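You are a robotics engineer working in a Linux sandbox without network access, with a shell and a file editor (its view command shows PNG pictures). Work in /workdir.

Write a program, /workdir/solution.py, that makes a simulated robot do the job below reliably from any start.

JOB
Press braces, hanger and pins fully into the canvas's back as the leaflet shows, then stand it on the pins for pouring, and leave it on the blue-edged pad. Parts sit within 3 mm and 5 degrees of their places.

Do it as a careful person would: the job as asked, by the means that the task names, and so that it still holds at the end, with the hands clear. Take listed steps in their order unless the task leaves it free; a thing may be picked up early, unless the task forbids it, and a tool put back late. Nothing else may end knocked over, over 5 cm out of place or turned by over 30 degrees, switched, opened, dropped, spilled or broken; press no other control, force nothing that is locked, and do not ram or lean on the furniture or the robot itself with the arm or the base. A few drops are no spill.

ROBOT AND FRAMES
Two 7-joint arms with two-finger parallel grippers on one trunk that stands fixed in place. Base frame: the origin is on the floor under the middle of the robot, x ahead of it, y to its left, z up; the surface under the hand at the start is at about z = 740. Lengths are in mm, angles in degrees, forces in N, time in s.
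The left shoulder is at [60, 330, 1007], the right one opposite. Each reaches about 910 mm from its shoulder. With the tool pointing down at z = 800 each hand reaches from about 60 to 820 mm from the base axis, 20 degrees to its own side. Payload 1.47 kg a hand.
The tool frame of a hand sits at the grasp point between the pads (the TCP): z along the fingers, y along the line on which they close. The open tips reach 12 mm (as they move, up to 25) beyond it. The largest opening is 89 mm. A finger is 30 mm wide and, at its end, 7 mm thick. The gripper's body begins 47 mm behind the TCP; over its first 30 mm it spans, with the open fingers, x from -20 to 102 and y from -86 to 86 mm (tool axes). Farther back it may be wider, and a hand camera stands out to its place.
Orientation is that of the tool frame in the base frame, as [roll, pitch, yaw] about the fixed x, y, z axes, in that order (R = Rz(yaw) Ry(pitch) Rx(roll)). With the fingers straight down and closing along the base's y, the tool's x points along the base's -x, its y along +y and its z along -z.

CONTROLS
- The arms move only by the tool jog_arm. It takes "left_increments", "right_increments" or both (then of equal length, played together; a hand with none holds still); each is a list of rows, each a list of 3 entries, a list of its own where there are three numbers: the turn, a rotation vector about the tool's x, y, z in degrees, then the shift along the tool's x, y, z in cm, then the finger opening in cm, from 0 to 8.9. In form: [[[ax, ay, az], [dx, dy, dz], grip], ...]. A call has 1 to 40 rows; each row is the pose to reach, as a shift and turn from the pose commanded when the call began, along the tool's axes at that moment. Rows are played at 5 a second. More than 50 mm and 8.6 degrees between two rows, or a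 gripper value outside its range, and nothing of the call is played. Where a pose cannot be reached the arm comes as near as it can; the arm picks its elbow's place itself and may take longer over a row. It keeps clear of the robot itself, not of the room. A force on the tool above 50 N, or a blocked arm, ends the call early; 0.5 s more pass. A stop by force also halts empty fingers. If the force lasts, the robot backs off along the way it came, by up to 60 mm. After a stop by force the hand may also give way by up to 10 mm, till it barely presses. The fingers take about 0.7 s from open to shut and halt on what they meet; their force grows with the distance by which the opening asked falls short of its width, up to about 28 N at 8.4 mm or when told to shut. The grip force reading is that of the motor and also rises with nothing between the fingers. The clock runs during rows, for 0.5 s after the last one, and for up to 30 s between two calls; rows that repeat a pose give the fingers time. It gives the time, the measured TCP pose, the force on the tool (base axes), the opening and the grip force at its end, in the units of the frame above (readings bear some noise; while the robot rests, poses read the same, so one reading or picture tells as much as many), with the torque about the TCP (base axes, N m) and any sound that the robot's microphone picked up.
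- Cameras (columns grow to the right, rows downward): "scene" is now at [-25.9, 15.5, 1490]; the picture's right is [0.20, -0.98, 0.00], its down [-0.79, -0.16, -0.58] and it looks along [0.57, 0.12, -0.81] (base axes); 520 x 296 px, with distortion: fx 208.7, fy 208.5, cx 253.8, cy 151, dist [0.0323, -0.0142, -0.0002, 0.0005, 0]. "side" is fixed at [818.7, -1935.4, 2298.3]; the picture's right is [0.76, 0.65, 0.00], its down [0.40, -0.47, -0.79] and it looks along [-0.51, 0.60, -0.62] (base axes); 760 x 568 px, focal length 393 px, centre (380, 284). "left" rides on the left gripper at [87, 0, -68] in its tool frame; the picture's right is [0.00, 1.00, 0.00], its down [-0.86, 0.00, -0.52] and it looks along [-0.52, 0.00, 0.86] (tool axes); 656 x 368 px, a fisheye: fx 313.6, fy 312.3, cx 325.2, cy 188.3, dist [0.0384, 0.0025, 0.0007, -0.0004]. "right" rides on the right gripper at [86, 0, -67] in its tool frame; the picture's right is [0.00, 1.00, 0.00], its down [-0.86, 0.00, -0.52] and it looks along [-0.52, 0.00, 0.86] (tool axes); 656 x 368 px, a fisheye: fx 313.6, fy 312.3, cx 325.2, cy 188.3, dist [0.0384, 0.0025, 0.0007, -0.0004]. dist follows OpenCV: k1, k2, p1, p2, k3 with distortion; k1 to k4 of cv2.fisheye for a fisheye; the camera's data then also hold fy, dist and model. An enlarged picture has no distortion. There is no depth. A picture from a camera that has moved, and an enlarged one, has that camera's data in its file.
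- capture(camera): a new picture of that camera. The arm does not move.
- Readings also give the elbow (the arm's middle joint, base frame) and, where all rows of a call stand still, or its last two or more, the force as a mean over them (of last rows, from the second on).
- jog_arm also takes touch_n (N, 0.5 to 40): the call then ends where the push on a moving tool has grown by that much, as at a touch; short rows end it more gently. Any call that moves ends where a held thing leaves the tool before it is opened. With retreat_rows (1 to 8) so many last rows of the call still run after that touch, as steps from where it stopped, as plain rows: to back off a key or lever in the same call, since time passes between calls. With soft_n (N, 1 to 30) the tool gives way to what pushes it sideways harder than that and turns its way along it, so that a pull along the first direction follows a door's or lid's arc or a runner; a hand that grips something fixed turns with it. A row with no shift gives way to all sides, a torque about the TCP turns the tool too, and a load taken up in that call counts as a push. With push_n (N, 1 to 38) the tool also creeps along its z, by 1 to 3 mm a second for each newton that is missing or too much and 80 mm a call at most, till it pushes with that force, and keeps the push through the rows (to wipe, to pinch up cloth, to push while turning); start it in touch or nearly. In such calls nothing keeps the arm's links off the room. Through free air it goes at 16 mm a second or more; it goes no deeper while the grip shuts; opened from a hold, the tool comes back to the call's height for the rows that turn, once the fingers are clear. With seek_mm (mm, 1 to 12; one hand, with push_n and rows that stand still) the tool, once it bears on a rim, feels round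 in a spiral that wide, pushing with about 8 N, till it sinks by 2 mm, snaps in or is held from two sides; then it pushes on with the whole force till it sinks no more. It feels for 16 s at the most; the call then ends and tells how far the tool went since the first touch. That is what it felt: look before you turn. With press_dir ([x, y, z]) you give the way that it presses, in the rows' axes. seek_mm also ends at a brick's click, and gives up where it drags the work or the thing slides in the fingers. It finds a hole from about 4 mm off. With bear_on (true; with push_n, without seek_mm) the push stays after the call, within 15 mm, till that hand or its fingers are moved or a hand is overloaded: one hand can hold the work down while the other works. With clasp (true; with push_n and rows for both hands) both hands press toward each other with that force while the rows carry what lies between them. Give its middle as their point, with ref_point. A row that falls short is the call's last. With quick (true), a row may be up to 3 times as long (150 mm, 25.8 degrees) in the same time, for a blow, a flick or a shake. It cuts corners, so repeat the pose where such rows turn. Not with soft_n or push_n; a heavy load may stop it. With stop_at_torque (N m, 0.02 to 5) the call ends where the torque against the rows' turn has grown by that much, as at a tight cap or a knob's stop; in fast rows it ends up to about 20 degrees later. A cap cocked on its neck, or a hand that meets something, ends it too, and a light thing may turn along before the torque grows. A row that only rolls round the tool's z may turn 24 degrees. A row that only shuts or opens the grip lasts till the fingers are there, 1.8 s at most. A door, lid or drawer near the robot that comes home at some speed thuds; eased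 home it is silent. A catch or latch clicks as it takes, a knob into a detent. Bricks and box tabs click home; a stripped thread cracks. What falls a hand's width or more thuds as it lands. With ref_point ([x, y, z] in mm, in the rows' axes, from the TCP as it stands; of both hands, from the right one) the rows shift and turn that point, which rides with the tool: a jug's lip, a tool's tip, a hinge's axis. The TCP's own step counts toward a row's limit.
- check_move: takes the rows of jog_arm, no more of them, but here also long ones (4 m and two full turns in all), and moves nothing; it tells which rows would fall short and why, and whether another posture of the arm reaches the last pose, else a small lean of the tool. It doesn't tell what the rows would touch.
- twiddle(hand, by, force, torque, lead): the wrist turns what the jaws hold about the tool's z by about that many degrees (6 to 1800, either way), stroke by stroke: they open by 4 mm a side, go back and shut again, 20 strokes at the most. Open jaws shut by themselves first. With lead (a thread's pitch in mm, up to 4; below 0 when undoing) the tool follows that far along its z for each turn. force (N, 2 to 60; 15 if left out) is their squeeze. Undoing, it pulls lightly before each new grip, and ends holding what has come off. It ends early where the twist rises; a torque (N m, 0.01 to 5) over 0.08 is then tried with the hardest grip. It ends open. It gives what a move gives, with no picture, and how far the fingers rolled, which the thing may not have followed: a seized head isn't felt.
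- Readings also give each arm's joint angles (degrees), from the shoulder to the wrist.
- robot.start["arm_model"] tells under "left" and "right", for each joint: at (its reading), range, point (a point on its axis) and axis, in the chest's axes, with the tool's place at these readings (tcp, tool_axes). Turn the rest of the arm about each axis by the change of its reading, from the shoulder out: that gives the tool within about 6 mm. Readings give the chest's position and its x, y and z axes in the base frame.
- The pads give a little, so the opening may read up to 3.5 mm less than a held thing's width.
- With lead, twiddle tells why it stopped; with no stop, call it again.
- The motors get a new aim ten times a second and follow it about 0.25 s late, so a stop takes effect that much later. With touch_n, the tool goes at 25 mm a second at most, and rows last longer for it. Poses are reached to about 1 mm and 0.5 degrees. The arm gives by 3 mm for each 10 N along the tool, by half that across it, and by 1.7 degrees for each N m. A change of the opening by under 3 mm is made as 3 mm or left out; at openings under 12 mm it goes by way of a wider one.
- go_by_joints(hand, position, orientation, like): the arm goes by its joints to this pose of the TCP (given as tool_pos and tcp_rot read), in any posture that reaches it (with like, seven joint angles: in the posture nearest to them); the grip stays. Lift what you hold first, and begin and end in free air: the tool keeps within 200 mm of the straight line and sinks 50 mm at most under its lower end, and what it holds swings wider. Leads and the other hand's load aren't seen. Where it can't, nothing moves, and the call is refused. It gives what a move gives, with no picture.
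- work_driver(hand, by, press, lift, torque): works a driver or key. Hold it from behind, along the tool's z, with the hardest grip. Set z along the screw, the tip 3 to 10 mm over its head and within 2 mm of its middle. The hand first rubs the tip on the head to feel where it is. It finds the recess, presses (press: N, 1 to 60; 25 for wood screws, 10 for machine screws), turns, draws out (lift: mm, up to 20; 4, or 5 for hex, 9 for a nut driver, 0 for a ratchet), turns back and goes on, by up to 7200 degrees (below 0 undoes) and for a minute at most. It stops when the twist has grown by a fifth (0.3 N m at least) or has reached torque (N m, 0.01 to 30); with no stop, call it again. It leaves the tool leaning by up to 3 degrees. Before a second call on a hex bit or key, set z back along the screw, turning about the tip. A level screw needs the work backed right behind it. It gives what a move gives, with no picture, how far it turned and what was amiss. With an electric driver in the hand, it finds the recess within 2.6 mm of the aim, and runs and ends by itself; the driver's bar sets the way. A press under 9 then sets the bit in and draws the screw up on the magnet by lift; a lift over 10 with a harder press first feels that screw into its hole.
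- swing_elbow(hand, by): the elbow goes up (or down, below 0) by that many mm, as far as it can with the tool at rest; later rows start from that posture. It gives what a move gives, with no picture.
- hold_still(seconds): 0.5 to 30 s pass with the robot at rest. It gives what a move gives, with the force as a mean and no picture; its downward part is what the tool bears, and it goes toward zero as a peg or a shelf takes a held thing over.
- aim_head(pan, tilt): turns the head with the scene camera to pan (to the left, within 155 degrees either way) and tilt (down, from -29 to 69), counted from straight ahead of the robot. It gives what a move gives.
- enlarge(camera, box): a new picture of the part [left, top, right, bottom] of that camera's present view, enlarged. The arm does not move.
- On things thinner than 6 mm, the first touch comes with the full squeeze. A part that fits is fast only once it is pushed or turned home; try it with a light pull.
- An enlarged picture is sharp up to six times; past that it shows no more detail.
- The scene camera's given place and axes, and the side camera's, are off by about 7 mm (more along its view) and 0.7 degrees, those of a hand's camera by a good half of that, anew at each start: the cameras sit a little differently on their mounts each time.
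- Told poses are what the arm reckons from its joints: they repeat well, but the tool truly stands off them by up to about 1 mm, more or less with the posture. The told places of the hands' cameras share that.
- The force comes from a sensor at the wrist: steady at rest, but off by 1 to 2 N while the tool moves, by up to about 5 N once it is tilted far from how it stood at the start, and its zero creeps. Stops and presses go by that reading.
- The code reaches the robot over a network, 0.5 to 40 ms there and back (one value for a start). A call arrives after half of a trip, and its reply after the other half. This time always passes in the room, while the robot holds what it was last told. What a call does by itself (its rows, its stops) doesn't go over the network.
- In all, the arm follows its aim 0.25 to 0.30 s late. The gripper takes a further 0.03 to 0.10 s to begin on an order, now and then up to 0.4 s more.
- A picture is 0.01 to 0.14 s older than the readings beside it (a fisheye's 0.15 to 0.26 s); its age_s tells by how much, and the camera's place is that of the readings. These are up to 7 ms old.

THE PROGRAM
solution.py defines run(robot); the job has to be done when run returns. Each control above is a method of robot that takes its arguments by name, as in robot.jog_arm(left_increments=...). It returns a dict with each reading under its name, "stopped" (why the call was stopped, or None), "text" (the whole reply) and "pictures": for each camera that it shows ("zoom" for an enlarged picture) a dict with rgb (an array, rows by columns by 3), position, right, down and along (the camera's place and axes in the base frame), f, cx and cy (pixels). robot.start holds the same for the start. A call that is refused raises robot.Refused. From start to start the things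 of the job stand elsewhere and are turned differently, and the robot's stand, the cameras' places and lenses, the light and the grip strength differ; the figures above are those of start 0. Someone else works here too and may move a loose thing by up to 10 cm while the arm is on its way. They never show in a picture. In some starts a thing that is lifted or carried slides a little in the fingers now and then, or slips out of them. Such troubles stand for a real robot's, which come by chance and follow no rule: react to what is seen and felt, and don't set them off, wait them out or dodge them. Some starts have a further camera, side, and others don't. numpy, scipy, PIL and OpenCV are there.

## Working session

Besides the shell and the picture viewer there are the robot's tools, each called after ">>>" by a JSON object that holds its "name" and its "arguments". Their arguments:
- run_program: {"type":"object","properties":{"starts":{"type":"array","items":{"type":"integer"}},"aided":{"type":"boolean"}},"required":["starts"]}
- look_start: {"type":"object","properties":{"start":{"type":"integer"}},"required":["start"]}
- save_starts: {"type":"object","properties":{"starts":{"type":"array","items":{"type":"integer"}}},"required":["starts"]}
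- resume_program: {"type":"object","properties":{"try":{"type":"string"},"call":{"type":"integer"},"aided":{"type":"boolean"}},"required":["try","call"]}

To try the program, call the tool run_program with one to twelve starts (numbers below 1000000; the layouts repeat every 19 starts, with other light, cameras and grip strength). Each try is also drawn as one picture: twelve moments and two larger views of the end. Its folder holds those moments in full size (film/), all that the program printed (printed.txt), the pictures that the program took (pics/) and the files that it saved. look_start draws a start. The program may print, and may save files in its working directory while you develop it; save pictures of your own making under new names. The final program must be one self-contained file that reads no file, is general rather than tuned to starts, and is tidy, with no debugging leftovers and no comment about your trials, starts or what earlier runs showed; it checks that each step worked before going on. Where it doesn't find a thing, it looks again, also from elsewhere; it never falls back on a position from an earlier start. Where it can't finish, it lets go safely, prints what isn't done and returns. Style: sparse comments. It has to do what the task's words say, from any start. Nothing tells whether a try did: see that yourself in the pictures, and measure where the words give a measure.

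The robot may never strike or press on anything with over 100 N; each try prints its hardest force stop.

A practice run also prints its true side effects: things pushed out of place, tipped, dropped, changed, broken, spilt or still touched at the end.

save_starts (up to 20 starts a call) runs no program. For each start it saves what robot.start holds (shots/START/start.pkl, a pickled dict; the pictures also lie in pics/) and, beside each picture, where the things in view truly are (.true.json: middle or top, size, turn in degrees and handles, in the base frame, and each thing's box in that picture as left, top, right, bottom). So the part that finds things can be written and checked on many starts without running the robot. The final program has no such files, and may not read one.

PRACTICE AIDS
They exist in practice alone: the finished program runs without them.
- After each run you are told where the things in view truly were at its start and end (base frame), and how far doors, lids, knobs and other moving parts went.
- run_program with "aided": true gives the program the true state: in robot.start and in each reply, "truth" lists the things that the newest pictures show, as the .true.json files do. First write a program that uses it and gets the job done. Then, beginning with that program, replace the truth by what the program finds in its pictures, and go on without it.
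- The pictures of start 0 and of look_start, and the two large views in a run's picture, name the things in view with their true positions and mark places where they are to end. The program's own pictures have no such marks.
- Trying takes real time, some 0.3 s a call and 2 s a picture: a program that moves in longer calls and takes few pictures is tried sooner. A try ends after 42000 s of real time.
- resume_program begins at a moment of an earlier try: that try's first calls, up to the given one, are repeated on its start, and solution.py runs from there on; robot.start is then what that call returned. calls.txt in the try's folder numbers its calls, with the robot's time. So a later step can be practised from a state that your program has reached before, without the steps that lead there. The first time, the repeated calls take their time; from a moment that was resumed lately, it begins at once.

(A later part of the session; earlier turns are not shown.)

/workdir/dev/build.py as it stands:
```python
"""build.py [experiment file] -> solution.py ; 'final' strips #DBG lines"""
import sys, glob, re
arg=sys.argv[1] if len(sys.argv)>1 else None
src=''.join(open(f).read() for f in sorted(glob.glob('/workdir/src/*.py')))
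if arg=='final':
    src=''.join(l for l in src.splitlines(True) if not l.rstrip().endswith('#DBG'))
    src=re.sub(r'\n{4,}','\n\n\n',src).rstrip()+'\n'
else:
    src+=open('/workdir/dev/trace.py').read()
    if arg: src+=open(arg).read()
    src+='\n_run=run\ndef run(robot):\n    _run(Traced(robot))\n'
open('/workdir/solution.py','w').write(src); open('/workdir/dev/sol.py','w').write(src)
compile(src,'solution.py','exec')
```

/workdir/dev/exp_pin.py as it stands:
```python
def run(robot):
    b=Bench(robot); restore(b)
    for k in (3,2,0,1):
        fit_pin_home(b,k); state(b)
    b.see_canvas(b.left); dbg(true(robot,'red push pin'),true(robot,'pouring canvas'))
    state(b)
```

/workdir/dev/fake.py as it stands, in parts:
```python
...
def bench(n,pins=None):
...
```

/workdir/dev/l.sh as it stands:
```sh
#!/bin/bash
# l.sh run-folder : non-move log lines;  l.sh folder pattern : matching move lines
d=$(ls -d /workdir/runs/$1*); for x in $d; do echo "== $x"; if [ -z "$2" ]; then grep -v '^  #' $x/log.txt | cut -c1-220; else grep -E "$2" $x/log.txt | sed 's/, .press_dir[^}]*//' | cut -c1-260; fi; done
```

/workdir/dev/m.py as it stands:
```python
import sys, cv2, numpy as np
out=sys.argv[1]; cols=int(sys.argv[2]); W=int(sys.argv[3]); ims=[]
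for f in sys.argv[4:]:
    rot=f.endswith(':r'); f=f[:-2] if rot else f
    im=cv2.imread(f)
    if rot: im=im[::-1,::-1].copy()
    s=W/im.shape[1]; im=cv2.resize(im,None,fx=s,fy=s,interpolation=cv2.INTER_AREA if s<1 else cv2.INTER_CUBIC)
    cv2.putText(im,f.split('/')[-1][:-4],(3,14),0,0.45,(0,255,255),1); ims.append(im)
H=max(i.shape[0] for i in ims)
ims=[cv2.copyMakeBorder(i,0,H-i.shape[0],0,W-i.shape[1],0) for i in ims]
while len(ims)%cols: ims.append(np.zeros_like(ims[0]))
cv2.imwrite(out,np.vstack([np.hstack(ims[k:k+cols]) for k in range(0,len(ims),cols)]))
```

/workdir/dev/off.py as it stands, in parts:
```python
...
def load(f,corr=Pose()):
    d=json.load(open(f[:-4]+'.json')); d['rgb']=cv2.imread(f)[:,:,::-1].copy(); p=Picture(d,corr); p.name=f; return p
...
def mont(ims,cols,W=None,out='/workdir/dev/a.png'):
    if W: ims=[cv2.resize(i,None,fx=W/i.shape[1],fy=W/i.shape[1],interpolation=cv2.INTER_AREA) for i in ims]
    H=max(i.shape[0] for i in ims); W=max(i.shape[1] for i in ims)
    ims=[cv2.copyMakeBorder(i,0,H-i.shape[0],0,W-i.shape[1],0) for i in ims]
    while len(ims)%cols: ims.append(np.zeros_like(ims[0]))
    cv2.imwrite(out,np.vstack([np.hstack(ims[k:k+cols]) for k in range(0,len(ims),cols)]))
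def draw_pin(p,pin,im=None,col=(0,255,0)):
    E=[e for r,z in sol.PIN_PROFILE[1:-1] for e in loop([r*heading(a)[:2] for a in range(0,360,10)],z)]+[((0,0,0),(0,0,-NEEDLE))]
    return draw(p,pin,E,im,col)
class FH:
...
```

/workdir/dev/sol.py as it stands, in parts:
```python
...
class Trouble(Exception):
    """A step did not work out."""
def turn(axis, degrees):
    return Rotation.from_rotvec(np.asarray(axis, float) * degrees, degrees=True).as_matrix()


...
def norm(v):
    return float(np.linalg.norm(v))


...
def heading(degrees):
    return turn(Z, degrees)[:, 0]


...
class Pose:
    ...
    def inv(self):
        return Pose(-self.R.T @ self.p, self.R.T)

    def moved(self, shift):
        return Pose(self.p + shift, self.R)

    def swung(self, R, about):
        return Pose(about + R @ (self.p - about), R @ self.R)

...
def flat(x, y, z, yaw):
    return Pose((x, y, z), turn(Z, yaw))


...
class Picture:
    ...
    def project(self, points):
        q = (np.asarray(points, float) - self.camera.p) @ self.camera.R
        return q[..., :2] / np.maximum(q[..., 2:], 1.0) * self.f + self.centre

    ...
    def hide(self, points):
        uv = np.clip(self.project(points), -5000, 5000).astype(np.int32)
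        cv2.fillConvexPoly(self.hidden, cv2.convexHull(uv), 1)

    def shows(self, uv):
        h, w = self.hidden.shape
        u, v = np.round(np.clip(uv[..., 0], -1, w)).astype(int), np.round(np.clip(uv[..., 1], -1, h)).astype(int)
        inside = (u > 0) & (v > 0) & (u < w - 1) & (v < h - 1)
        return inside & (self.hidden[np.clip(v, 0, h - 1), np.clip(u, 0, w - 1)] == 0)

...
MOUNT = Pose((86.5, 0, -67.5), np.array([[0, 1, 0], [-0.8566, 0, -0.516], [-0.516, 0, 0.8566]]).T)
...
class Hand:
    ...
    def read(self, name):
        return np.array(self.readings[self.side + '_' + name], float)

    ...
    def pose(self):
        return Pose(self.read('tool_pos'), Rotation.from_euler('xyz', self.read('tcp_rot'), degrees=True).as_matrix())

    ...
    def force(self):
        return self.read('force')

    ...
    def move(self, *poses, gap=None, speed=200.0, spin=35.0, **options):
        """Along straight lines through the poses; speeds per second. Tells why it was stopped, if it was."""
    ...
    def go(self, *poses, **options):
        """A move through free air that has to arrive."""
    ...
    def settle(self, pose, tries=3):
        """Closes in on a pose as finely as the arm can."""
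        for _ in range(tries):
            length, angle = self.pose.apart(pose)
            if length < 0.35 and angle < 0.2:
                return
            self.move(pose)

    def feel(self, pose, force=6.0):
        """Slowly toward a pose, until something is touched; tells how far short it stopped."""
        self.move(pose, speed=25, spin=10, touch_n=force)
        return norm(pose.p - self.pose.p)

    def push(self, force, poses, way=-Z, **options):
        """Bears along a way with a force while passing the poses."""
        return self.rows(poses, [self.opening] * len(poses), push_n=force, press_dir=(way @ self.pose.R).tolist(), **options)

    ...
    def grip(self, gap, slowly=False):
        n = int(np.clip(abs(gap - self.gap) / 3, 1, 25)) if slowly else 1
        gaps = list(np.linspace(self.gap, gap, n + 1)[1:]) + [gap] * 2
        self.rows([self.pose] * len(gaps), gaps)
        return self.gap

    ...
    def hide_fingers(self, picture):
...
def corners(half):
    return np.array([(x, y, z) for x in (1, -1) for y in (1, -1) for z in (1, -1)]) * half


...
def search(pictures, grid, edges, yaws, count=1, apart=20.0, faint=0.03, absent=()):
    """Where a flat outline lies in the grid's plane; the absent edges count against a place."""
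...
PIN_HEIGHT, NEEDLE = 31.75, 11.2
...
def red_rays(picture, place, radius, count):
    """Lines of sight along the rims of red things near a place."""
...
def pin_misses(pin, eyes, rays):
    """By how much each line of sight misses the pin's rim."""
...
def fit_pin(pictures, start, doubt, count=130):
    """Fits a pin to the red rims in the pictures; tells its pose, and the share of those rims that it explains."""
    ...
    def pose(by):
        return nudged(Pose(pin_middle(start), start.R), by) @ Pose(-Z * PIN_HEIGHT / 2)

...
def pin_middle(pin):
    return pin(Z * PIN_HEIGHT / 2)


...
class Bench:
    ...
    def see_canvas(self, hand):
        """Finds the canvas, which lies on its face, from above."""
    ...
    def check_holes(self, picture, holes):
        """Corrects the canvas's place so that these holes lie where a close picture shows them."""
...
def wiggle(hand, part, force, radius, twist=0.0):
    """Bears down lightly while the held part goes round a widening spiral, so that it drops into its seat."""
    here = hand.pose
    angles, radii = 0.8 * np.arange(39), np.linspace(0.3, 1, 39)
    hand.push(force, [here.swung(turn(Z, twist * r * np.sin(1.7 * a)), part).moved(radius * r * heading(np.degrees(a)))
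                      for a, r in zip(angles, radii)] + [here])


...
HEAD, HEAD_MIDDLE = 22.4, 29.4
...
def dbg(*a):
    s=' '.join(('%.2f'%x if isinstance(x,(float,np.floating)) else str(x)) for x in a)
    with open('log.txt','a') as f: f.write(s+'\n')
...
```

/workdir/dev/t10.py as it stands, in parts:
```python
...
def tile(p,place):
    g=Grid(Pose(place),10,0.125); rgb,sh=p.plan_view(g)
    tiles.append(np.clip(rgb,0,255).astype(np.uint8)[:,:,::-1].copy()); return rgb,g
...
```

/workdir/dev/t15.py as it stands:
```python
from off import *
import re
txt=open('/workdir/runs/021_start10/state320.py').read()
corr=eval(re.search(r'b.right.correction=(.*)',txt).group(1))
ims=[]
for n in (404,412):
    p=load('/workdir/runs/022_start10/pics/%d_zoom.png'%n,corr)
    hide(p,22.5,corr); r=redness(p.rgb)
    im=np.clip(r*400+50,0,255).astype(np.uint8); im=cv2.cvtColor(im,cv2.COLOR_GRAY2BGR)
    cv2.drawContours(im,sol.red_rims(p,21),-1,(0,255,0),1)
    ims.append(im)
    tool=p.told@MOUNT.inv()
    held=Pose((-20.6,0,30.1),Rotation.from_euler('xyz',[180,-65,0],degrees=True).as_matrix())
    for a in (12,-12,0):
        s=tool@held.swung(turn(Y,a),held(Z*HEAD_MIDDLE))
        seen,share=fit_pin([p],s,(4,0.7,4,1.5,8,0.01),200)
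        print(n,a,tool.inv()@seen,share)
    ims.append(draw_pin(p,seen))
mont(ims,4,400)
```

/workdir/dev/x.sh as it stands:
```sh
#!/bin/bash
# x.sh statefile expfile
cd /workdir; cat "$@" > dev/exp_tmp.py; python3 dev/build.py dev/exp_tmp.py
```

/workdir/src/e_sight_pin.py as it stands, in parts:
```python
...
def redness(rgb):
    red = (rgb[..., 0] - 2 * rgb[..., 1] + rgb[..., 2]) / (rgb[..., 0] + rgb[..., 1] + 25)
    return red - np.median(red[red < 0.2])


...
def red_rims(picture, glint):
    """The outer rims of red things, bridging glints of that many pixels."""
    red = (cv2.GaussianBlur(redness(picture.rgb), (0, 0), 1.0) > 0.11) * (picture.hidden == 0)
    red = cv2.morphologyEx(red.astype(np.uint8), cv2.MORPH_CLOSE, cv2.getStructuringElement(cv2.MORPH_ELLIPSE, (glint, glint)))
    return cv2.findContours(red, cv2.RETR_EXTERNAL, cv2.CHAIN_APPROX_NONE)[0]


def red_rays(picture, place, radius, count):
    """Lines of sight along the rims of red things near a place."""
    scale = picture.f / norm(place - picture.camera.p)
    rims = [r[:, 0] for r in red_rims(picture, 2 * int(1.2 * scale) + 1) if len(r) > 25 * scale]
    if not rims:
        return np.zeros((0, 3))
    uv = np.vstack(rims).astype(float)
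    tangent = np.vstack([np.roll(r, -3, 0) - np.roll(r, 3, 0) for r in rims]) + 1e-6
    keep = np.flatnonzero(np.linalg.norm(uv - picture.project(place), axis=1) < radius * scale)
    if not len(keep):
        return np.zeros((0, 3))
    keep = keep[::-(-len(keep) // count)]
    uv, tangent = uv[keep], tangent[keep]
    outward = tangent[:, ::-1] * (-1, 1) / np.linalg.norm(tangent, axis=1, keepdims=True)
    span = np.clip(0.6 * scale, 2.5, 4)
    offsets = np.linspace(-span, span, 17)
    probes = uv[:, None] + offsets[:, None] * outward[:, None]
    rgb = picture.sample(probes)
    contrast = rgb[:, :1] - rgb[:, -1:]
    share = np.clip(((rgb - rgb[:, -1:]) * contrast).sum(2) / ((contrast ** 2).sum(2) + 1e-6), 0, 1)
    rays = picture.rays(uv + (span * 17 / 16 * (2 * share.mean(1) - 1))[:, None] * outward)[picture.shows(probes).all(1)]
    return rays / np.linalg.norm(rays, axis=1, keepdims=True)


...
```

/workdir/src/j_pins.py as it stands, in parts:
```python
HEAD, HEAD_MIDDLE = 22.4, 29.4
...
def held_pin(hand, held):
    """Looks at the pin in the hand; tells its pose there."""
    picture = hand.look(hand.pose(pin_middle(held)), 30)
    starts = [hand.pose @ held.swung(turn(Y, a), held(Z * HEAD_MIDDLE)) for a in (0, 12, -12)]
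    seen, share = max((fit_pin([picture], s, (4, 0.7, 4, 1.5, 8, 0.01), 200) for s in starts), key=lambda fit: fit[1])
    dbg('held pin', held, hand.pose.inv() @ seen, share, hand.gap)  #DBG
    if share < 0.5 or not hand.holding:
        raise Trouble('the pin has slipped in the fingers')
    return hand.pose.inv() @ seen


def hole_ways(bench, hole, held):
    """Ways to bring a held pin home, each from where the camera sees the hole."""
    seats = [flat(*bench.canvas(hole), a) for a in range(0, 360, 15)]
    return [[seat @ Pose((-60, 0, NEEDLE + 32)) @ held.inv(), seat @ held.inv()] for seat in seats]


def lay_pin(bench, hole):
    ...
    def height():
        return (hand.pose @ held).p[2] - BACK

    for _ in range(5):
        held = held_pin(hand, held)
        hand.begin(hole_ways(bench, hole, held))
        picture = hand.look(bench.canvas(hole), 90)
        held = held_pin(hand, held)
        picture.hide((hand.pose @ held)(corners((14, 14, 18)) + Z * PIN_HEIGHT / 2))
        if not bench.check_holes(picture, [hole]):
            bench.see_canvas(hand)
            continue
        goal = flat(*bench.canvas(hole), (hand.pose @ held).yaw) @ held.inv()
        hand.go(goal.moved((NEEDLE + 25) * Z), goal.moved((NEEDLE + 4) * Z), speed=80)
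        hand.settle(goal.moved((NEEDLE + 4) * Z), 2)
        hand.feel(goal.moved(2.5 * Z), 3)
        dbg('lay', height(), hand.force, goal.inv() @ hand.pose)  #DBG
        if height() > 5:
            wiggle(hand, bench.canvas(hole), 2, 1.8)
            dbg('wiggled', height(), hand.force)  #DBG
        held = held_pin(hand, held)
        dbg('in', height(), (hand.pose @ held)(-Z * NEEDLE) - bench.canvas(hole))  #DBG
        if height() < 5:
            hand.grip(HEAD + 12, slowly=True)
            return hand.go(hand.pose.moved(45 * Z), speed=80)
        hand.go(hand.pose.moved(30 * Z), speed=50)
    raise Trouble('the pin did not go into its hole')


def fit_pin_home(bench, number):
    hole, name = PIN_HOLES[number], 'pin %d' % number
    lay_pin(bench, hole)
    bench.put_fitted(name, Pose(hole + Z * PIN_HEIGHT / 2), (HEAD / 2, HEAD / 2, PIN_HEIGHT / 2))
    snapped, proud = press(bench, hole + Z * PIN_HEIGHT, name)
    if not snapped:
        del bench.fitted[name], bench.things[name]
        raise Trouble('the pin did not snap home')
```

View /workdir/dev/a.png

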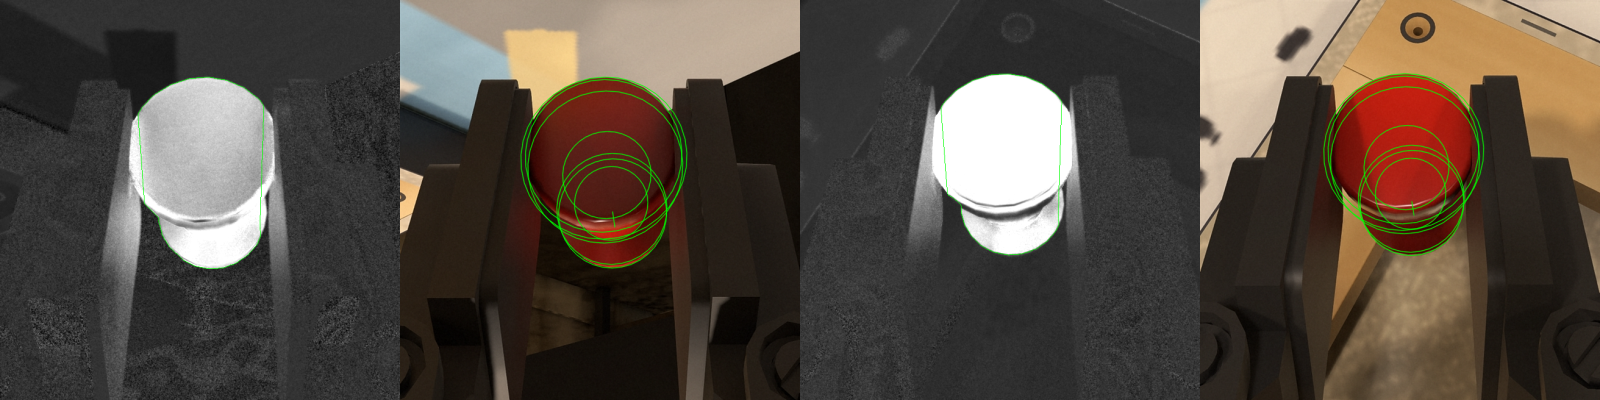

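```bash
cd /workdir && python3 - <<'E'
f='src/e_sight_pin.py'; s=open(f).read()
s=s.replace('''    red = (cv2.GaussianBlur(redness(picture.rgb), (0, 0), 1.0) > 0.11) * (picture.hidden == 0)
    red = cv2.morphologyEx(red.astype(np.uint8), cv2.MORPH_CLOSE, cv2.getStructuringElement(cv2.MORPH_ELLIPSE, (glint, glint)))
    return cv2.findContours(red, cv2.RETR_EXTERNAL, cv2.CHAIN_APPROX_NONE)[0]
''','''    red = (cv2.GaussianBlur(redness(picture.rgb), (0, 0), 1.0) > 0.11).astype(np.uint8)
    whole = cv2.morphologyEx(red, cv2.MORPH_CLOSE, cv2.getStructuringElement(cv2.MORPH_ELLIPSE, (glint, glint)))
    outside = cv2.dilate(1 - whole, np.ones((3, 3)))
    return cv2.findContours(red, cv2.RETR_EXTERNAL, cv2.CHAIN_APPROX_NONE)[0], outside
''')
s=s.replace('''    rims = [r[:, 0] for r in red_rims(picture, 2 * int(1.2 * scale) + 1) if len(r) > 25 * scale]
''','''    rims, outside = red_rims(picture, 2 * int(1.2 * scale) + 1)
    rims = [r[:, 0] for r in rims if len(r) > 25 * scale]
''')
s=s.replace('''    uv = np.vstack(rims).astype(float)
''','''    uv = np.vstack(rims)
''')
s=s.replace('''    keep = np.flatnonzero(np.linalg.norm(uv - picture.project(place), axis=1) < radius * scale)
''','''    near = np.linalg.norm(uv - picture.project(place), axis=1) < radius * scale
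    keep = np.flatnonzero(near * outside[uv[:, 1], uv[:, 0]] * picture.shows(uv))
''')
s=s.replace('"""The outer rims of red things, bridging glints of that many pixels."""','"""The rims of red things, and where these are not just the borders of a glint of that many pixels."""')
open(f,'w').write(s)
E
python3 dev/build.py dev/exp_pin.py; sed -i 's/sol.red_rims(p,21)/sol.red_rims(p,21)[0]/' dev/t15.py; cd dev; python3 t15.py
```

```text
404 12 <[-7.4  0.4 28. ] [-178.9  -45.9    0.1]> 0.5756325227018796
404 -12 <[-9.1  1.8 21.6] [178.5 -71.   -0.3]> -0.038836889147498825
404 0 <[-15.    1.6  26.9] [178.6 -60.5  -0.1]> 0.9365723660405711
412 12 <[-6.2  0.5 26.2] [-178.9  -46.2    0.1]> 0.6710289307597936
412 -12 <[-14.    1.5  26.4] [178.2 -65.1  -0.6]> 0.05135416694809406
412 0 <[-14.9   1.4  27.2] [178.7 -59.9  -0.1]> 0.9229515276191161
```

```bash
cd /workdir && cat > dev/t15.py <<'E'
from off import *
import re
txt=open('/workdir/runs/021_start10/state320.py').read()
corr=eval(re.search(r'b.right.correction=(.*)',txt).group(1))
ims=[]
E=lambda p,e:Pose(p,Rotation.from_euler('xyz',e,degrees=True).as_matrix())
for n,tool in ((404,E([564.2,-338.3,820.9],[-180,20.5,-43])),(412,E([691.6,73.0,830.6],[-176,-63,26.4]))):
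    p=load('/workdir/runs/022_start10/pics/%d_zoom.png'%n,corr)
    print('mount',tool.inv()@p.told)
    h=FH(p,22.5,corr); h.pose=tool; Hand.hide_fingers(h,p)
    held=E((-20.6,0,30.1),[180,-65,0])
    for a in (12,-12,0):
        s=tool@held.swung(turn(Y,a),held(Z*HEAD_MIDDLE))
        seen,share=fit_pin([p],s,(4,0.7,4,1.5,8,0.01),200)
        print(n,a,tool.inv()@seen,share,(tool.inv()@seen)(Z*HEAD_MIDDLE),(tool.inv()@seen)(-Z*NEEDLE))
    im=draw_pin(p,seen)
    cv2.drawContours(im,cv2.findContours(p.hidden,0,1)[0],-1,(255,255,0),1)
    ims.append(im)
mont(ims,2)
E
cd dev; python3 t15.py
```

```text
mount <[ 86.6  -1.1 -69.6] [-31.2   0.   90. ]>
404 12 <[-6.5 -0.2 24. ] [-179.7  -46.4    0. ]> 0.6480257223448267 [14.8  -0.01  3.72] [-14.59  -0.25  31.72]
404 -12 <[-16.6   0.5  25.4] [179.6 -68.9  -0.1]> 0.04378353237804918 [10.87  0.24 14.86] [-27.02   0.54  29.45]
404 0 <[-19.2   0.4  27.7] [178.2 -63.8  -0. ]> 0.9867473662600337 [ 7.18 -0.56 14.77] [-29.25   0.71  32.66]
mount <[ 87.6  -0.3 -67.3] [-31.2  -0.   90. ]>
412 12 <[-7.4  0.2 29. ] [-179.2  -45.9    0.1]> 0.5821795954205218 [13.68  0.67  8.53] [-15.45   0.06  36.8 ]
412 -12 <[-10.3   1.1  24.1] [179.4 -57.1  -0.3]> 0.824137378372688 [14.4   0.69  8.1 ] [-19.67   1.27  30.17]
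412 0 <[-16.1   1.1  28.5] [178.6 -61.7  -0.1]> 0.9548524709601517 [ 9.8   0.33 14.61] [-25.95   1.39  33.83]
```

View /workdir/dev/a.png

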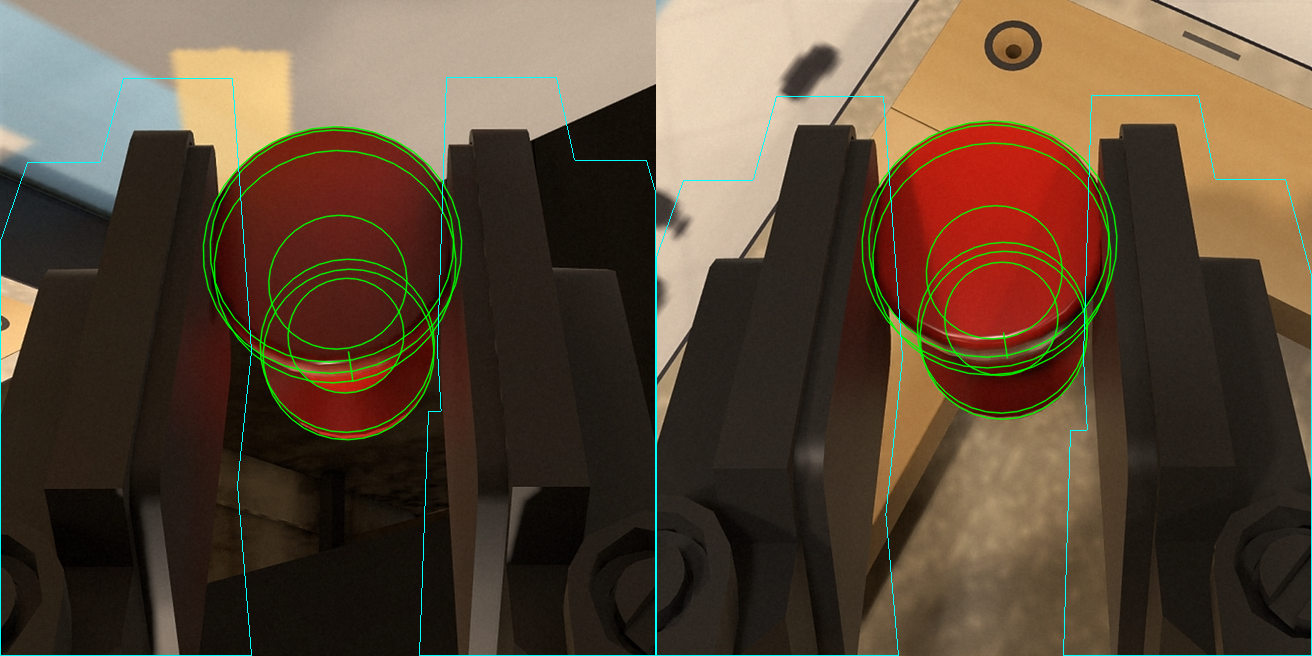

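```bash
cd /workdir && sed -i 's/for a in (0, 12, -12)\]/for a in (0, 8, -8, 16, -16)]/' src/j_pins.py && dev/x.sh runs/021_start10/state320.py dev/exp_pin.py
```

```text
(no output)
```

>>> {"name": "resume_program", "arguments": {"try": "runs/021_start10", "call": 320, "aided": true}}

```text
start 10: the program crashed; ended at 540 s after 82 calls; force stops 0; side effects: pour pin is still touched; picture: runs/023_start10/film.png
truly, at the start (base frame, mm): blue-edged pad top [705.0, -30.0, 740.0], turned -90.0 degrees; pouring canvas middle [692.0, 13.0, 749.0], turned -93.0 degrees; long brace middle [643.0, 341.0, 765.0], turned -8.0 degrees; short brace middle [635.0, 286.0, 765.0], turned -98.0 degrees; sawtooth hanger middle [559.0, -430.0, 746.0], turned -57.0 degrees; red push pin middle [821.0, -363.0, 750.0], turned -32.0 degrees; red push pin middle [655.0, -488.0, 750.0], turned -24.0 degrees; red push pin middle [779.0, -418.0, 750.0], turned -5.0 degrees; red push pin middle [549.0, -325.0, 750.0], turned -151.0 degrees; pin block middle [692.0, -334.0, 750.0], turned -99.0 degrees; brace rest middle [639.0, 313.0, 750.0], turned -98.0 degrees
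truly, at the end (base frame, mm): blue-edged pad top [705.0, -30.0, 740.0], turned -90.0 degrees; pouring canvas middle [643.0, -47.0, 765.0], turned 91.0 degrees; long brace middle [643.0, -47.0, 769.0], turned 91.0 degrees; short brace middle [643.0, -47.0, 769.0], turned 91.0 degrees; sawtooth hanger middle [517.0, -49.0, 768.0], turned 91.0 degrees; red push pin middle [821.0, -363.0, 750.0], turned -32.0 degrees; red push pin middle [655.0, -488.0, 750.0], turned -24.0 degrees; red push pin middle [779.0, -418.0, 750.0], turned -5.0 degrees; red push pin middle [762.0, 115.0, 802.0], turned -139.0 degrees; brace rest middle [639.0, 313.0, 750.0], turned -98.0 degrees; leaflet middle [996.0, 27.0, 873.0], turned -97.0 degrees
Traceback (most recent call last):
  File "solution.py", line 1773, in run
    _run(Traced(robot))
    ~~~~^^^^^^^^^^^^^^^
  File "solution.py", line 1767, in run
    fit_pin_home(b,k); state(b)
    ~~~~~~~~~~~~^^^^^
  File "solution.py", line 1705, in fit_pin_home
    lay_pin(bench, hole)
    ~~~~~~~^^^^^^^^^^^^^
  File "solution.py", line 1678, in lay_pin
    held = held_pin(hand, held)
  File "solution.py", line 1661, in held_pin
    raise Trouble('the pin has slipped in the fingers')
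<run_path>.Trouble: the pin has slipped in the fingers
```

```bash
cd /workdir && tail -42 runs/023_start10/log.txt | cut -c1-250; python3 dev/m.py dev/a.png 4 400 $(ls runs/023_start10/pics/*zoom.png | tail -8)
```

```text
  #371 pic {'camera': 'right', 'box': [244, 190, 391, 337]}
held pin <[-16.4   0.8  29.1] [179.5 -62.6   0.1]> <[-15.5   0.5  27.9] [179.3 -62.    0.2]> 0.97 22.50
  #372 504s go_ r [683.4, 16.6, 965.2] [-176.7, -45.4, 24.4] F [0.3, 0.4, -0.4] g 22.50 q [29, 26, 0, 105, 0, 4, 4]   
  #373 506s go_ r [692.0, 74.6, 870.2] [-178.8, -62.0, 28.8] F [0.1, 0.2, -0.5] g 22.50 q [39, 47, -7, 101, 2, -30, 6]   
  #374 507s jog r [692.2, 74.9, 828.0] [-178.7, -62.1, 29.3] F [0.2, 0.3, -0.5] g 22.50 q [38, 53, -6, 98, 1, -34, 6]   
  #376 pic {'camera': 'right', 'box': [183, 65, 460, 342]}
  #377 pic {'camera': 'right', 'box': [242, 190, 391, 339]}
held pin <[-15.5   0.5  27.9] [179.3 -62.    0.2]> <[-14.6   0.7  27.7] [179.3 -60.7   0.3]> 0.99 22.50
check canvas <[642.2 -48.8 758. ] [-0.   0.  91.2]> 1.00
holes []
  #378 510s jog r [691.9, 74.3, 869.1] [-178.7, -61.9, 29.3] F [0.2, 0.1, -0.9] g 22.50 q [38, 47, -6, 101, 1, -30, 6]   
  #379 511s go_ r [683.1, 17.2, 965.3] [-178.4, -45.2, 25.9] F [0.1, 0.3, -0.5] g 22.50 q [30, 26, -2, 105, -2, 4, 4]   
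  #380 513s go_ r [602.7, -64.0, 1055.3] [179.9, -29.0, 25.9] F [0.2, 0.2, -0.6] g 22.50 q [27, 4, -1, 109, 0, 38, 0]   
  #381 514s jog r [602.8, -63.6, 1054.8] [179.9, -29.0, 26.0] F [0.1, 0.2, -0.7] g 22.50 q [27, 4, -1, 109, 0, 38, 0]   
  #383 pic {'camera': 'right', 'box': [149, 17, 500, 341]}
canvas 0.59 <[641.4 -48.1 758. ] [-0.   0.  91.1]> [3, 3]
   -> <[641.3 -48.  758. ] [-0.   0.  91.2]> [{'centre': [642.0, -49.0, 749.0], 'yaw': 91.0, 'tilt': 0}]
  #384 pic {'camera': 'right', 'box': [242, 189, 392, 339]}
held pin <[-14.6   0.7  27.7] [179.3 -60.7   0.3]> <[-12.2   0.7  25.3] [179.5 -59.6   0.3]> 0.90 22.50
  #385 518s go_ r [679.8, 18.5, 966.1] [-178.8, -44.2, 26.4] F [0.2, 0.5, -0.3] g 22.50 q [32, 25, -3, 105, 0, 6, 3]   
  #386 519s go_ r [693.1, 76.4, 869.9] [-179.8, -59.5, 29.8] F [0.1, 0.4, -0.8] g 22.50 q [39, 46, -7, 100, 2, -26, 5]   
  #387 520s jog r [693.3, 75.4, 825.7] [-178.9, -59.9, 29.5] F [0.4, 0.2, -0.4] g 22.50 q [37, 53, -6, 98, 1, -30, 5]   
  #389 pic {'camera': 'right', 'box': [180, 54, 463, 337]}
  #390 pic {'camera': 'right', 'box': [240, 187, 394, 342]}
held pin <[-12.2   0.7  25.3] [179.5 -59.6   0.3]> <[-9.   0.7 23.7] [179.8 -56.9   0.3]> 0.92 22.50
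check canvas <[642.2 -48.4 758. ] [-0.   0.  91.2]> 1.00
holes [array([ 0.13,  0.03, -0.  ])]
  #391 524s jog r [747.5, 106.4, 798.0] [179.9, -57.4, 30.5] F [-1.0, -1.0, 3.4] g 22.50 q [36, 65, -5, 75, 1, -18, 5]   
  #392 524s jog r [747.4, 106.5, 797.7] [179.6, -57.5, 30.8] F [0.5, -0.5, 5.6] g 22.50 q [36, 65, -6, 75, 1, -18, 5]   
  #393 525s jog r [747.8, 106.3, 797.0] [-179.5, -57.1, 30.0] F [1.6, 0.8, 8.0] g 22.50 q [36, 65, -5, 75, 1, -17, 5]   
  #394 526s jog r [747.2, 106.4, 796.3] [179.2, -57.4, 30.9] F [1.6, 0.4, 10.2] g 22.50 q [37, 66, -6, 75, 1, -18, 5]   
  #395 527s jog r [746.9, 106.5, 795.4] [179.2, -57.7, 31.0] F [-0.1, 0.1, -1.2] g 22.50 q [37, 66, -6, 75, 2, -18, 5] {'touch_n': 3} stopped in row 2 (right hand): the force on the tool changed by as much as was asked; the commanded pose now lies on
lay 17.13 [-0.1  0.1 -1.2] <[14.6 -0.1 -8.6] [-0.3  0.8 -0.2]>
  #396 536s jog r [746.6, 106.7, 795.4] [179.3, -57.8, 30.9] F [-1.0, -0.6, 2.8] g 22.50 q [37, 66, -6, 75, 2, -19, 5] {'push_n': 2, 'press_dir': [-0.8452618332218559, -0.007460723866826807, 0.534300262865189]}  
wiggled 17.16 [-1.  -0.6  2.8]
  #398 pic {'camera': 'right', 'box': [237, 184, 396, 343]}
held pin <[-9.   0.7 23.7] [179.8 -56.9   0.3]> <[-6.   0.5 20.5] [-179.8  -55.6    0.3]> 0.80 22.50
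in 21.38 [-0.04  0.57 10.18]
  #399 538s jog r [747.4, 106.8, 823.0] [179.5, -57.4, 30.8] F [0.4, 0.1, -3.2] g 22.50 q [36, 62, -6, 78, 1, -16, 5]   
  #400 539s jog r [746.7, 106.7, 825.8] [179.0, -57.9, 31.2] F [0.3, 0.3, -2.7] g 22.50 q [37, 62, -6, 78, 1, -17, 5]   
  #402 pic {'camera': 'right', 'box': [234, 182, 399, 347]}
held pin <[-6.   0.5 20.5] [-179.8  -55.6    0.3]> <[5.9 0.9 3.7] [-179.8  -57.7    0.2]> -0.05 22.50
```

View /workdir/dev/a.png

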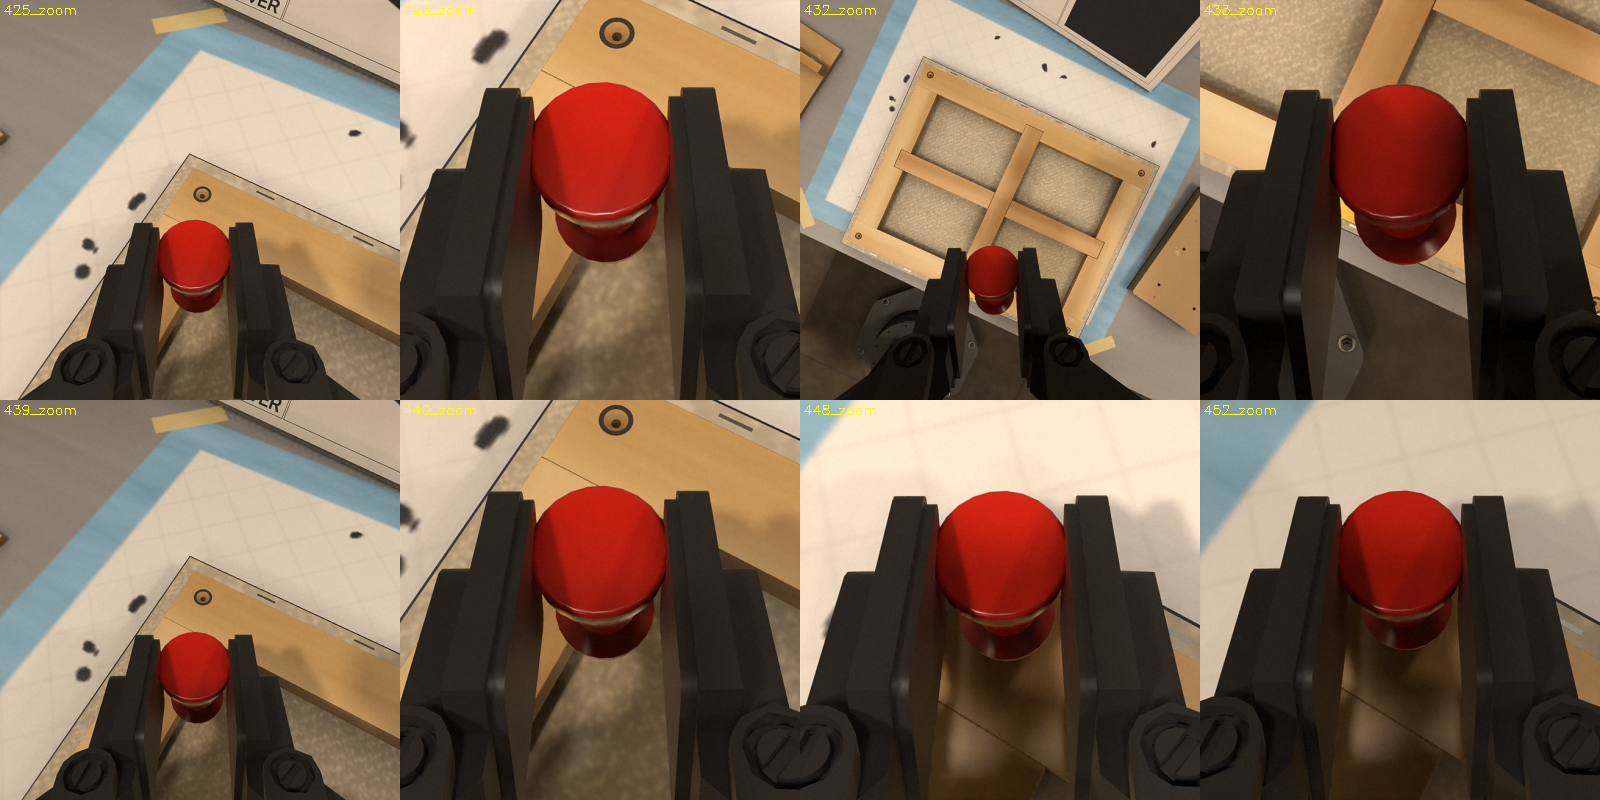

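```bash
cd /workdir && grep -n "pic\|held pin" runs/023_start10/log.txt | tail -32 | cut -c1-150 | head -14; ls runs/023_start10/pics/*zoom.png | tail -14 | tr '\n' ' '; cat > dev/t15.py <<'E'
from off import *
import re
txt=open('/workdir/runs/021_start10/state320.py').read()
corr=eval(re.search(r'b.right.correction=(.*)',txt).group(1))
E=lambda p,e:Pose(p,Rotation.from_euler('xyz',e,degrees=True).as_matrix())
fs=sorted(glob.glob('/workdir/runs/023_start10/pics/*zoom.png'))
P=[load(f,corr) for f in fs]
P=[p for p in P if int(p.name[-12:-9])>400 and p.f>1200]
M=Pose((87,-0.3,-68),MOUNT.R)
for p in P:
    tool=p.told@M.inv()
    h=FH(p,22.5,corr); h.pose=tool; Hand.hide_fingers(h,p)
    held=E((-20.6,0,30.1),[180,-65,0])
    out=[]
    for dz in (-6,-3,0,3,6):
        s=tool@held@Pose((0,0,dz))
        seen,share=fit_pin([p],s,(4,0.7,0.01,1.5,8,0.01),200)
        rays=red_rays(p,pin_middle(seen),28,400); miss=pin_misses(seen,np.tile(p.camera.p,(len(rays),1)),rays)[0]
        out.append('%.1f %.2f %.3f'%(Rotation.from_matrix((tool.inv()@seen).R).as_euler('xyz',degrees=True)[1],share,np.median(np.abs(miss))))
    print(p.name[-12:],' | '.join(out),len(rays))
E
cd dev; python3 t15.py
```

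```text
7:  #331 pic {'camera': 'right', 'box': [144, 21, 505, 337]}
11:  #336 pic {'camera': 'right', 'box': [145, 27, 498, 334]}
14:  #340 pic {'camera': 'right', 'box': [186, 0, 464, 358]}
29:  #346 pic {'camera': 'right', 'box': [252, 82, 383, 213]}
31:  #349 pic {'camera': 'right', 'box': [240, 132, 394, 286]}
38:  #356 pic {'camera': 'right', 'box': [244, 197, 388, 340]}
39:held pin <[-20.6   0.   30.1] [180. -65.   0.]> <[-19.6  -0.1  29.6] [179.4 -64.5  -0. ]> 0.99 22.50
45:  #363 pic {'camera': 'right', 'box': [186, 77, 455, 346]}
46:  #364 pic {'camera': 'right', 'box': [243, 195, 387, 339]}
47:held pin <[-19.6  -0.1  29.6] [179.4 -64.5  -0. ]> <[-16.4   0.8  29.1] [179.5 -62.6   0.1]> 0.97 22.50
54:  #370 pic {'camera': 'right', 'box': [150, 19, 501, 342]}
57:  #371 pic {'camera': 'right', 'box': [244, 190, 391, 337]}
58:held pin <[-16.4   0.8  29.1] [179.5 -62.6   0.1]> <[-15.5   0.5  27.9] [179.3 -62.    0.2]> 0.97 22.50
62:  #376 pic {'camera': 'right', 'box': [183, 65, 460, 342]}
runs/023_start10/pics/397_zoom.png runs/023_start10/pics/404_zoom.png runs/023_start10/pics/412_zoom.png runs/023_start10/pics/413_zoom.png runs/023_start10/pics/419_zoom.png runs/023_start10/pics/420_zoom.png runs/023_start10/pics/425_zoom.png runs/023_start10/pics/426_zoom.png runs/023_start10/pics/432_zoom.png runs/023_start10/pics/433_zoom.png runs/023_start10/pics/439_zoom.png runs/023_start10/pics/440_zoom.png runs/023_start10/pics/448_zoom.png runs/023_start10/pics/452_zoom.png 404_zoom.png -69.7 0.97 0.071 | -67.4 0.98 0.051 | -65.1 0.99 0.034 | -63.0 1.00 0.027 | -61.0 0.99 0.032 386
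413_zoom.png -69.1 0.93 0.096 | -66.8 0.96 0.069 | -64.7 0.98 0.055 | -62.6 0.98 0.048 | -60.6 0.96 0.036 212
420_zoom.png -69.5 0.95 0.093 | -67.1 0.97 0.061 | -64.9 0.99 0.039 | -62.8 0.99 0.041 | -60.9 0.98 0.040 201
426_zoom.png -69.2 0.95 0.087 | -66.9 0.97 0.067 | -64.7 0.98 0.053 | -62.6 0.99 0.040 | -60.6 0.99 0.033 197
433_zoom.png -69.6 0.95 0.085 | -67.2 0.97 0.056 | -65.0 0.99 0.042 | -63.0 0.99 0.044 | -61.0 0.96 0.039 201
```

```bash
cd /workdir && python3 - <<'E'
f='src/j_pins.py'; s=open(f).read()
s=s.replace("(4, 0.7, 4, 1.5, 8, 0.01), 200)","(4, 0.7, 0.01, 1.5, 8, 0.01), 200)")
s=s.replace('''    """Looks at the pin in the hand; tells its pose there."""''','''    """Looks at the pin in the hand, which shows all but its place along its axis; tells its pose there."""''')
s=s.replace("Pose((-60, 0, NEEDLE + 32))","Pose((-70, 0, NEEDLE + 32))")
a=s.index("        picture.hide((hand.pose @ held)(corners((14")
b=s.index("def fit_pin_home")
s=s[:a]+'''        picture.hide((hand.pose @ held)([12.5 * heading(a) + z * Z for a in range(0, 360, 20) for z in (0, PIN_HEIGHT)]))
        if not bench.check_holes(picture, [hole]):
            bench.see_canvas(hand)
            continue
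        goal = flat(*bench.canvas(hole), (hand.pose @ held).yaw) @ held.inv()
        hand.go(goal.moved((NEEDLE + 25) * Z), goal.moved((NEEDLE + 9) * Z), speed=80)
        hand.settle(goal.moved((NEEDLE + 9) * Z), 2)
        hand.feel(goal.moved(1.5 * Z), 3)
        dbg('lay', height(), hand.force, goal.inv() @ hand.pose)  #DBG
        if height() > 7.5:
            wiggle(hand, bench.canvas(hole), 2, 1.8)
            dbg('wiggled', height(), hand.force)  #DBG
        if height() < 7.5 or hand.move(hand.pose.moved(25 * Z), speed=20, touch_n=3.5 + max(0, hand.force[2])):
            hand.push(7, [hand.pose] * 8, soft_n=1)
            dbg('pushed', height(), hand.force, goal.inv() @ hand.pose)  #DBG
            hand.grip(HEAD + 12, slowly=True)
            return hand.go(hand.pose.moved(45 * Z), speed=80)
    raise Trouble('the pin did not go into its hole')


'''+s[b:]
s=s.replace("if height() < 7.5 or hand.move(hand.pose.moved(25 * Z), speed=20, touch_n=3.5 + max(0, hand.force[2])):","if height() < 7.5:")
s=s.replace("""            return hand.go(hand.pose.moved(45 * Z), speed=80)
    raise""","""            return hand.go(hand.pose.moved(45 * Z), speed=80)
        hand.go(hand.pose.moved(30 * Z), speed=50)
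    raise""")
open(f,'w').write(s)
E
dev/x.sh runs/021_start10/state320.py dev/exp_pin.py
```

```text
(no output)
```

>>> {"name": "resume_program", "arguments": {"try": "runs/021_start10", "call": 320, "aided": true}}

```text
start 10: the program crashed; ended at 677 s after 174 calls; force stops 0; side effects: pour pin is still touched; picture: runs/024_start10/film.png
truly, at the start (base frame, mm): blue-edged pad top [705.0, -30.0, 740.0], turned -90.0 degrees; pouring canvas middle [692.0, 13.0, 749.0], turned -93.0 degrees; long brace middle [643.0, 341.0, 765.0], turned -8.0 degrees; short brace middle [635.0, 286.0, 765.0], turned -98.0 degrees; sawtooth hanger middle [559.0, -430.0, 746.0], turned -57.0 degrees; red push pin middle [821.0, -363.0, 750.0], turned -32.0 degrees; red push pin middle [655.0, -488.0, 750.0], turned -24.0 degrees; red push pin middle [779.0, -418.0, 750.0], turned -5.0 degrees; red push pin middle [549.0, -325.0, 750.0], turned -151.0 degrees; pin block middle [692.0, -334.0, 750.0], turned -99.0 degrees; brace rest middle [639.0, 313.0, 750.0], turned -98.0 degrees
truly, at the end (base frame, mm): blue-edged pad top [705.0, -30.0, 740.0], turned -90.0 degrees; pouring canvas middle [634.0, -48.0, 749.0], turned 90.0 degrees; long brace middle [634.0, -48.0, 753.0], turned 90.0 degrees; short brace middle [634.0, -48.0, 753.0], turned 90.0 degrees; sawtooth hanger middle [508.0, -48.0, 758.0], turned 90.0 degrees; red push pin middle [821.0, -363.0, 750.0], turned -32.0 degrees; red push pin middle [757.0, -207.0, 805.0], turned -150.0 degrees; red push pin middle [779.0, -418.0, 750.0], turned -5.0 degrees; red push pin middle [755.0, 111.0, 769.0], turned -125.0 degrees; pin block middle [692.0, -334.0, 750.0], turned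 -99.0 degrees; leaflet middle [996.0, 27.0, 873.0], turned -97.0 degrees
Traceback (most recent call last):
  File "solution.py", line 1773, in run
    _run(Traced(robot))
    ~~~~^^^^^^^^^^^^^^^
  File "solution.py", line 1767, in run
    fit_pin_home(b,k); state(b)
    ~~~~~~~~~~~~^^^^^
  File "solution.py", line 1705, in fit_pin_home
    lay_pin(bench, hole)
    ~~~~~~~^^^^^^^^^^^^^
  File "solution.py", line 1700, in lay_pin
    raise Trouble('the pin did not go into its hole')
<run_path>.Trouble: the pin did not go into its hole
```

```bash
cd /workdir; dev/l.sh 024 | grep -v '^pin '
```

```text
== /workdir/runs/024_start10
take pin [ 553.13 -328.36  750.45] [ 553.84 -328.74  751.6 ] (1.139437125832132, 1.3107467037200378) 0.96 width 22.40 <[ 563.8 -338.3  769.8] [180.  22. -43.]>
held pin <[-20.6  -0.   30.1] [180. -65.   0.]> <[-20.4  -0.4  30.7] [179.4 -64.7  -0. ]> 0.99 22.50
held pin <[-20.4  -0.4  30.7] [179.4 -64.7  -0. ]> <[-19.5   0.5  32.3] [179.4 -64.3   0.2]> 0.99 22.50
check canvas <[642.2 -48.1 758. ] [-0.  -0.  91.2]> 1.00
holes [array([ 0.14,  0.02, -0.  ])]
lay 7.81 [ 0.3  0.4 -2.7] <[ 6.9  0.3 -3.8] [-0.  -0.1 -0.2]>
wiggled 6.88 [-1.2 -0.2  2.8]
pushed 6.34 [0.1 0.7 6.1] <[ 5.3 -0.7 -3. ] [-0.3  0.8  0. ]>
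check canvas <[639.1 -48.8 758. ] [-0.   0.  90.9]> 0.64
press left 10 pin 3 [ 158.8  -120.6    31.75] 6.24
    12 [-0.3 -0.9 12. ] [ 2.77 -1.44  4.34] 0
    22 [-3.6  0.3 21.8] [ 0.27 -1.64 -0.06] 1
STATE 392
take pin [ 655.9  -481.92  750.19] [ 656.52 -481.27  751.69] (1.5494116340512574, 0.9655315296188148) 0.98 width 22.40 <[ 657.8 -467.9  769.8] [180.   20.8  82.1]>
held pin <[-20.6  -0.   30.1] [180. -65.   0.]> <[-20.6   0.5  30.2] [-178.8  -65.1   -0. ]> 0.99 22.80
held pin <[-20.6   0.5  30.2] [-178.8  -65.1   -0. ]> <[-19.8  -0.8  31.7] [-178.4  -64.9   -0.4]> 0.99 22.80
check canvas <[640.7 -49.5 758. ] [-0.   0.  91.3]> 0.97
holes [array([ 0.22, -0.72, -0.  ])]
lay 9.13 [ 0.3  0.2 -1.2] <[ 8.4 -0.4 -3.5] [-0.   0.2 -0. ]>
wiggled 8.82 [-2.2  0.4  2.6]
held pin <[-19.8  -0.8  31.7] [-178.4  -64.9   -0.4]> <[-20.5  -0.9  30. ] [-178.5  -68.4   -0.6]> 0.99 22.80
held pin <[-20.5  -0.9  30. ] [-178.5  -68.4   -0.6]> <[-20.4  -0.2  30.2] [-178.5  -68.2   -0.6]> 0.98 22.80
check canvas <[637.8 -48.7 758. ] [-0.   0.  90.9]> 0.99
holes []
canvas 0.58 <[637.9 -48.5 758. ] [-0.   0.  90.8]> [2, 2]
   -> <[637.8 -48.4 758. ] [-0.   0.  90.8]> [{'centre': [638.0, -48.0, 749.0], 'yaw': 91.0, 'tilt': 0}]
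held pin <[-20.4  -0.2  30.2] [-178.5  -68.2   -0.6]> <[-21.1  -0.   29.6] [-179.1  -69.5    0.1]> 0.99 22.80
held pin <[-21.1  -0.   29.6] [-179.1  -69.5    0.1]> <[-20.7  -0.5  30.6] [-178.8  -68.5   -0.3]> 0.98 22.80
check canvas <[637.7 -47.9 758. ] [-0.   0.  90.9]> 0.99
holes [array([ 0.13, -0.7 ,  0.  ])]
lay 10.13 [ 0.4 -0.2 -1. ] <[ 9.4 -0.1 -3.7] [-0.1  0.2 -0.2]>
wiggled 8.67 [-1.5  0.3  2.3]
held pin <[-20.7  -0.5  30.6] [-178.8  -68.5   -0.3]> <[-21.    0.1  30.1] [-179.5  -69.3   -0. ]> 0.98 22.80
held pin <[-21.    0.1  30.1] [-179.5  -69.3   -0. ]> <[-21.   -0.3  30.3] [-179.2  -69.3   -0.2]> 0.97 22.80
check canvas <[636.5 -48.1 758. ] [-0.   0.  90.6]> 0.99
holes []
canvas 0.59 <[636.4 -48.5 758. ] [-0.   0.  90.5]> [2, 2]
   -> <[636.3 -48.4 758. ] [-0.   0.  90.5]> [{'centre': [637.0, -49.0, 749.0], 'yaw': 90.0, 'tilt': 0}]
held pin <[-21.   -0.3  30.3] [-179.2  -69.3   -0.2]> <[-21.4   0.1  29.4] [-179.2  -70.1   -0.3]> 0.99 22.80
held pin <[-21.4   0.1  29.4] [-179.2  -70.1   -0.3]> <[-21.1  -0.3  30.2] [-179.2  -69.3   -0.2]> 0.97 22.80
check canvas <[636.5 -48.1 758. ] [-0.   0.  90.6]> 0.99
holes [array([ 0.11, -0.69, -0.  ])]
lay 8.40 [-0.1 -0.1 -2.1] <[ 7.6  0.5 -3.3] [-0.4  0.3  0.3]>
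wiggled 8.33 [-0.9  1.5  2.6]
```

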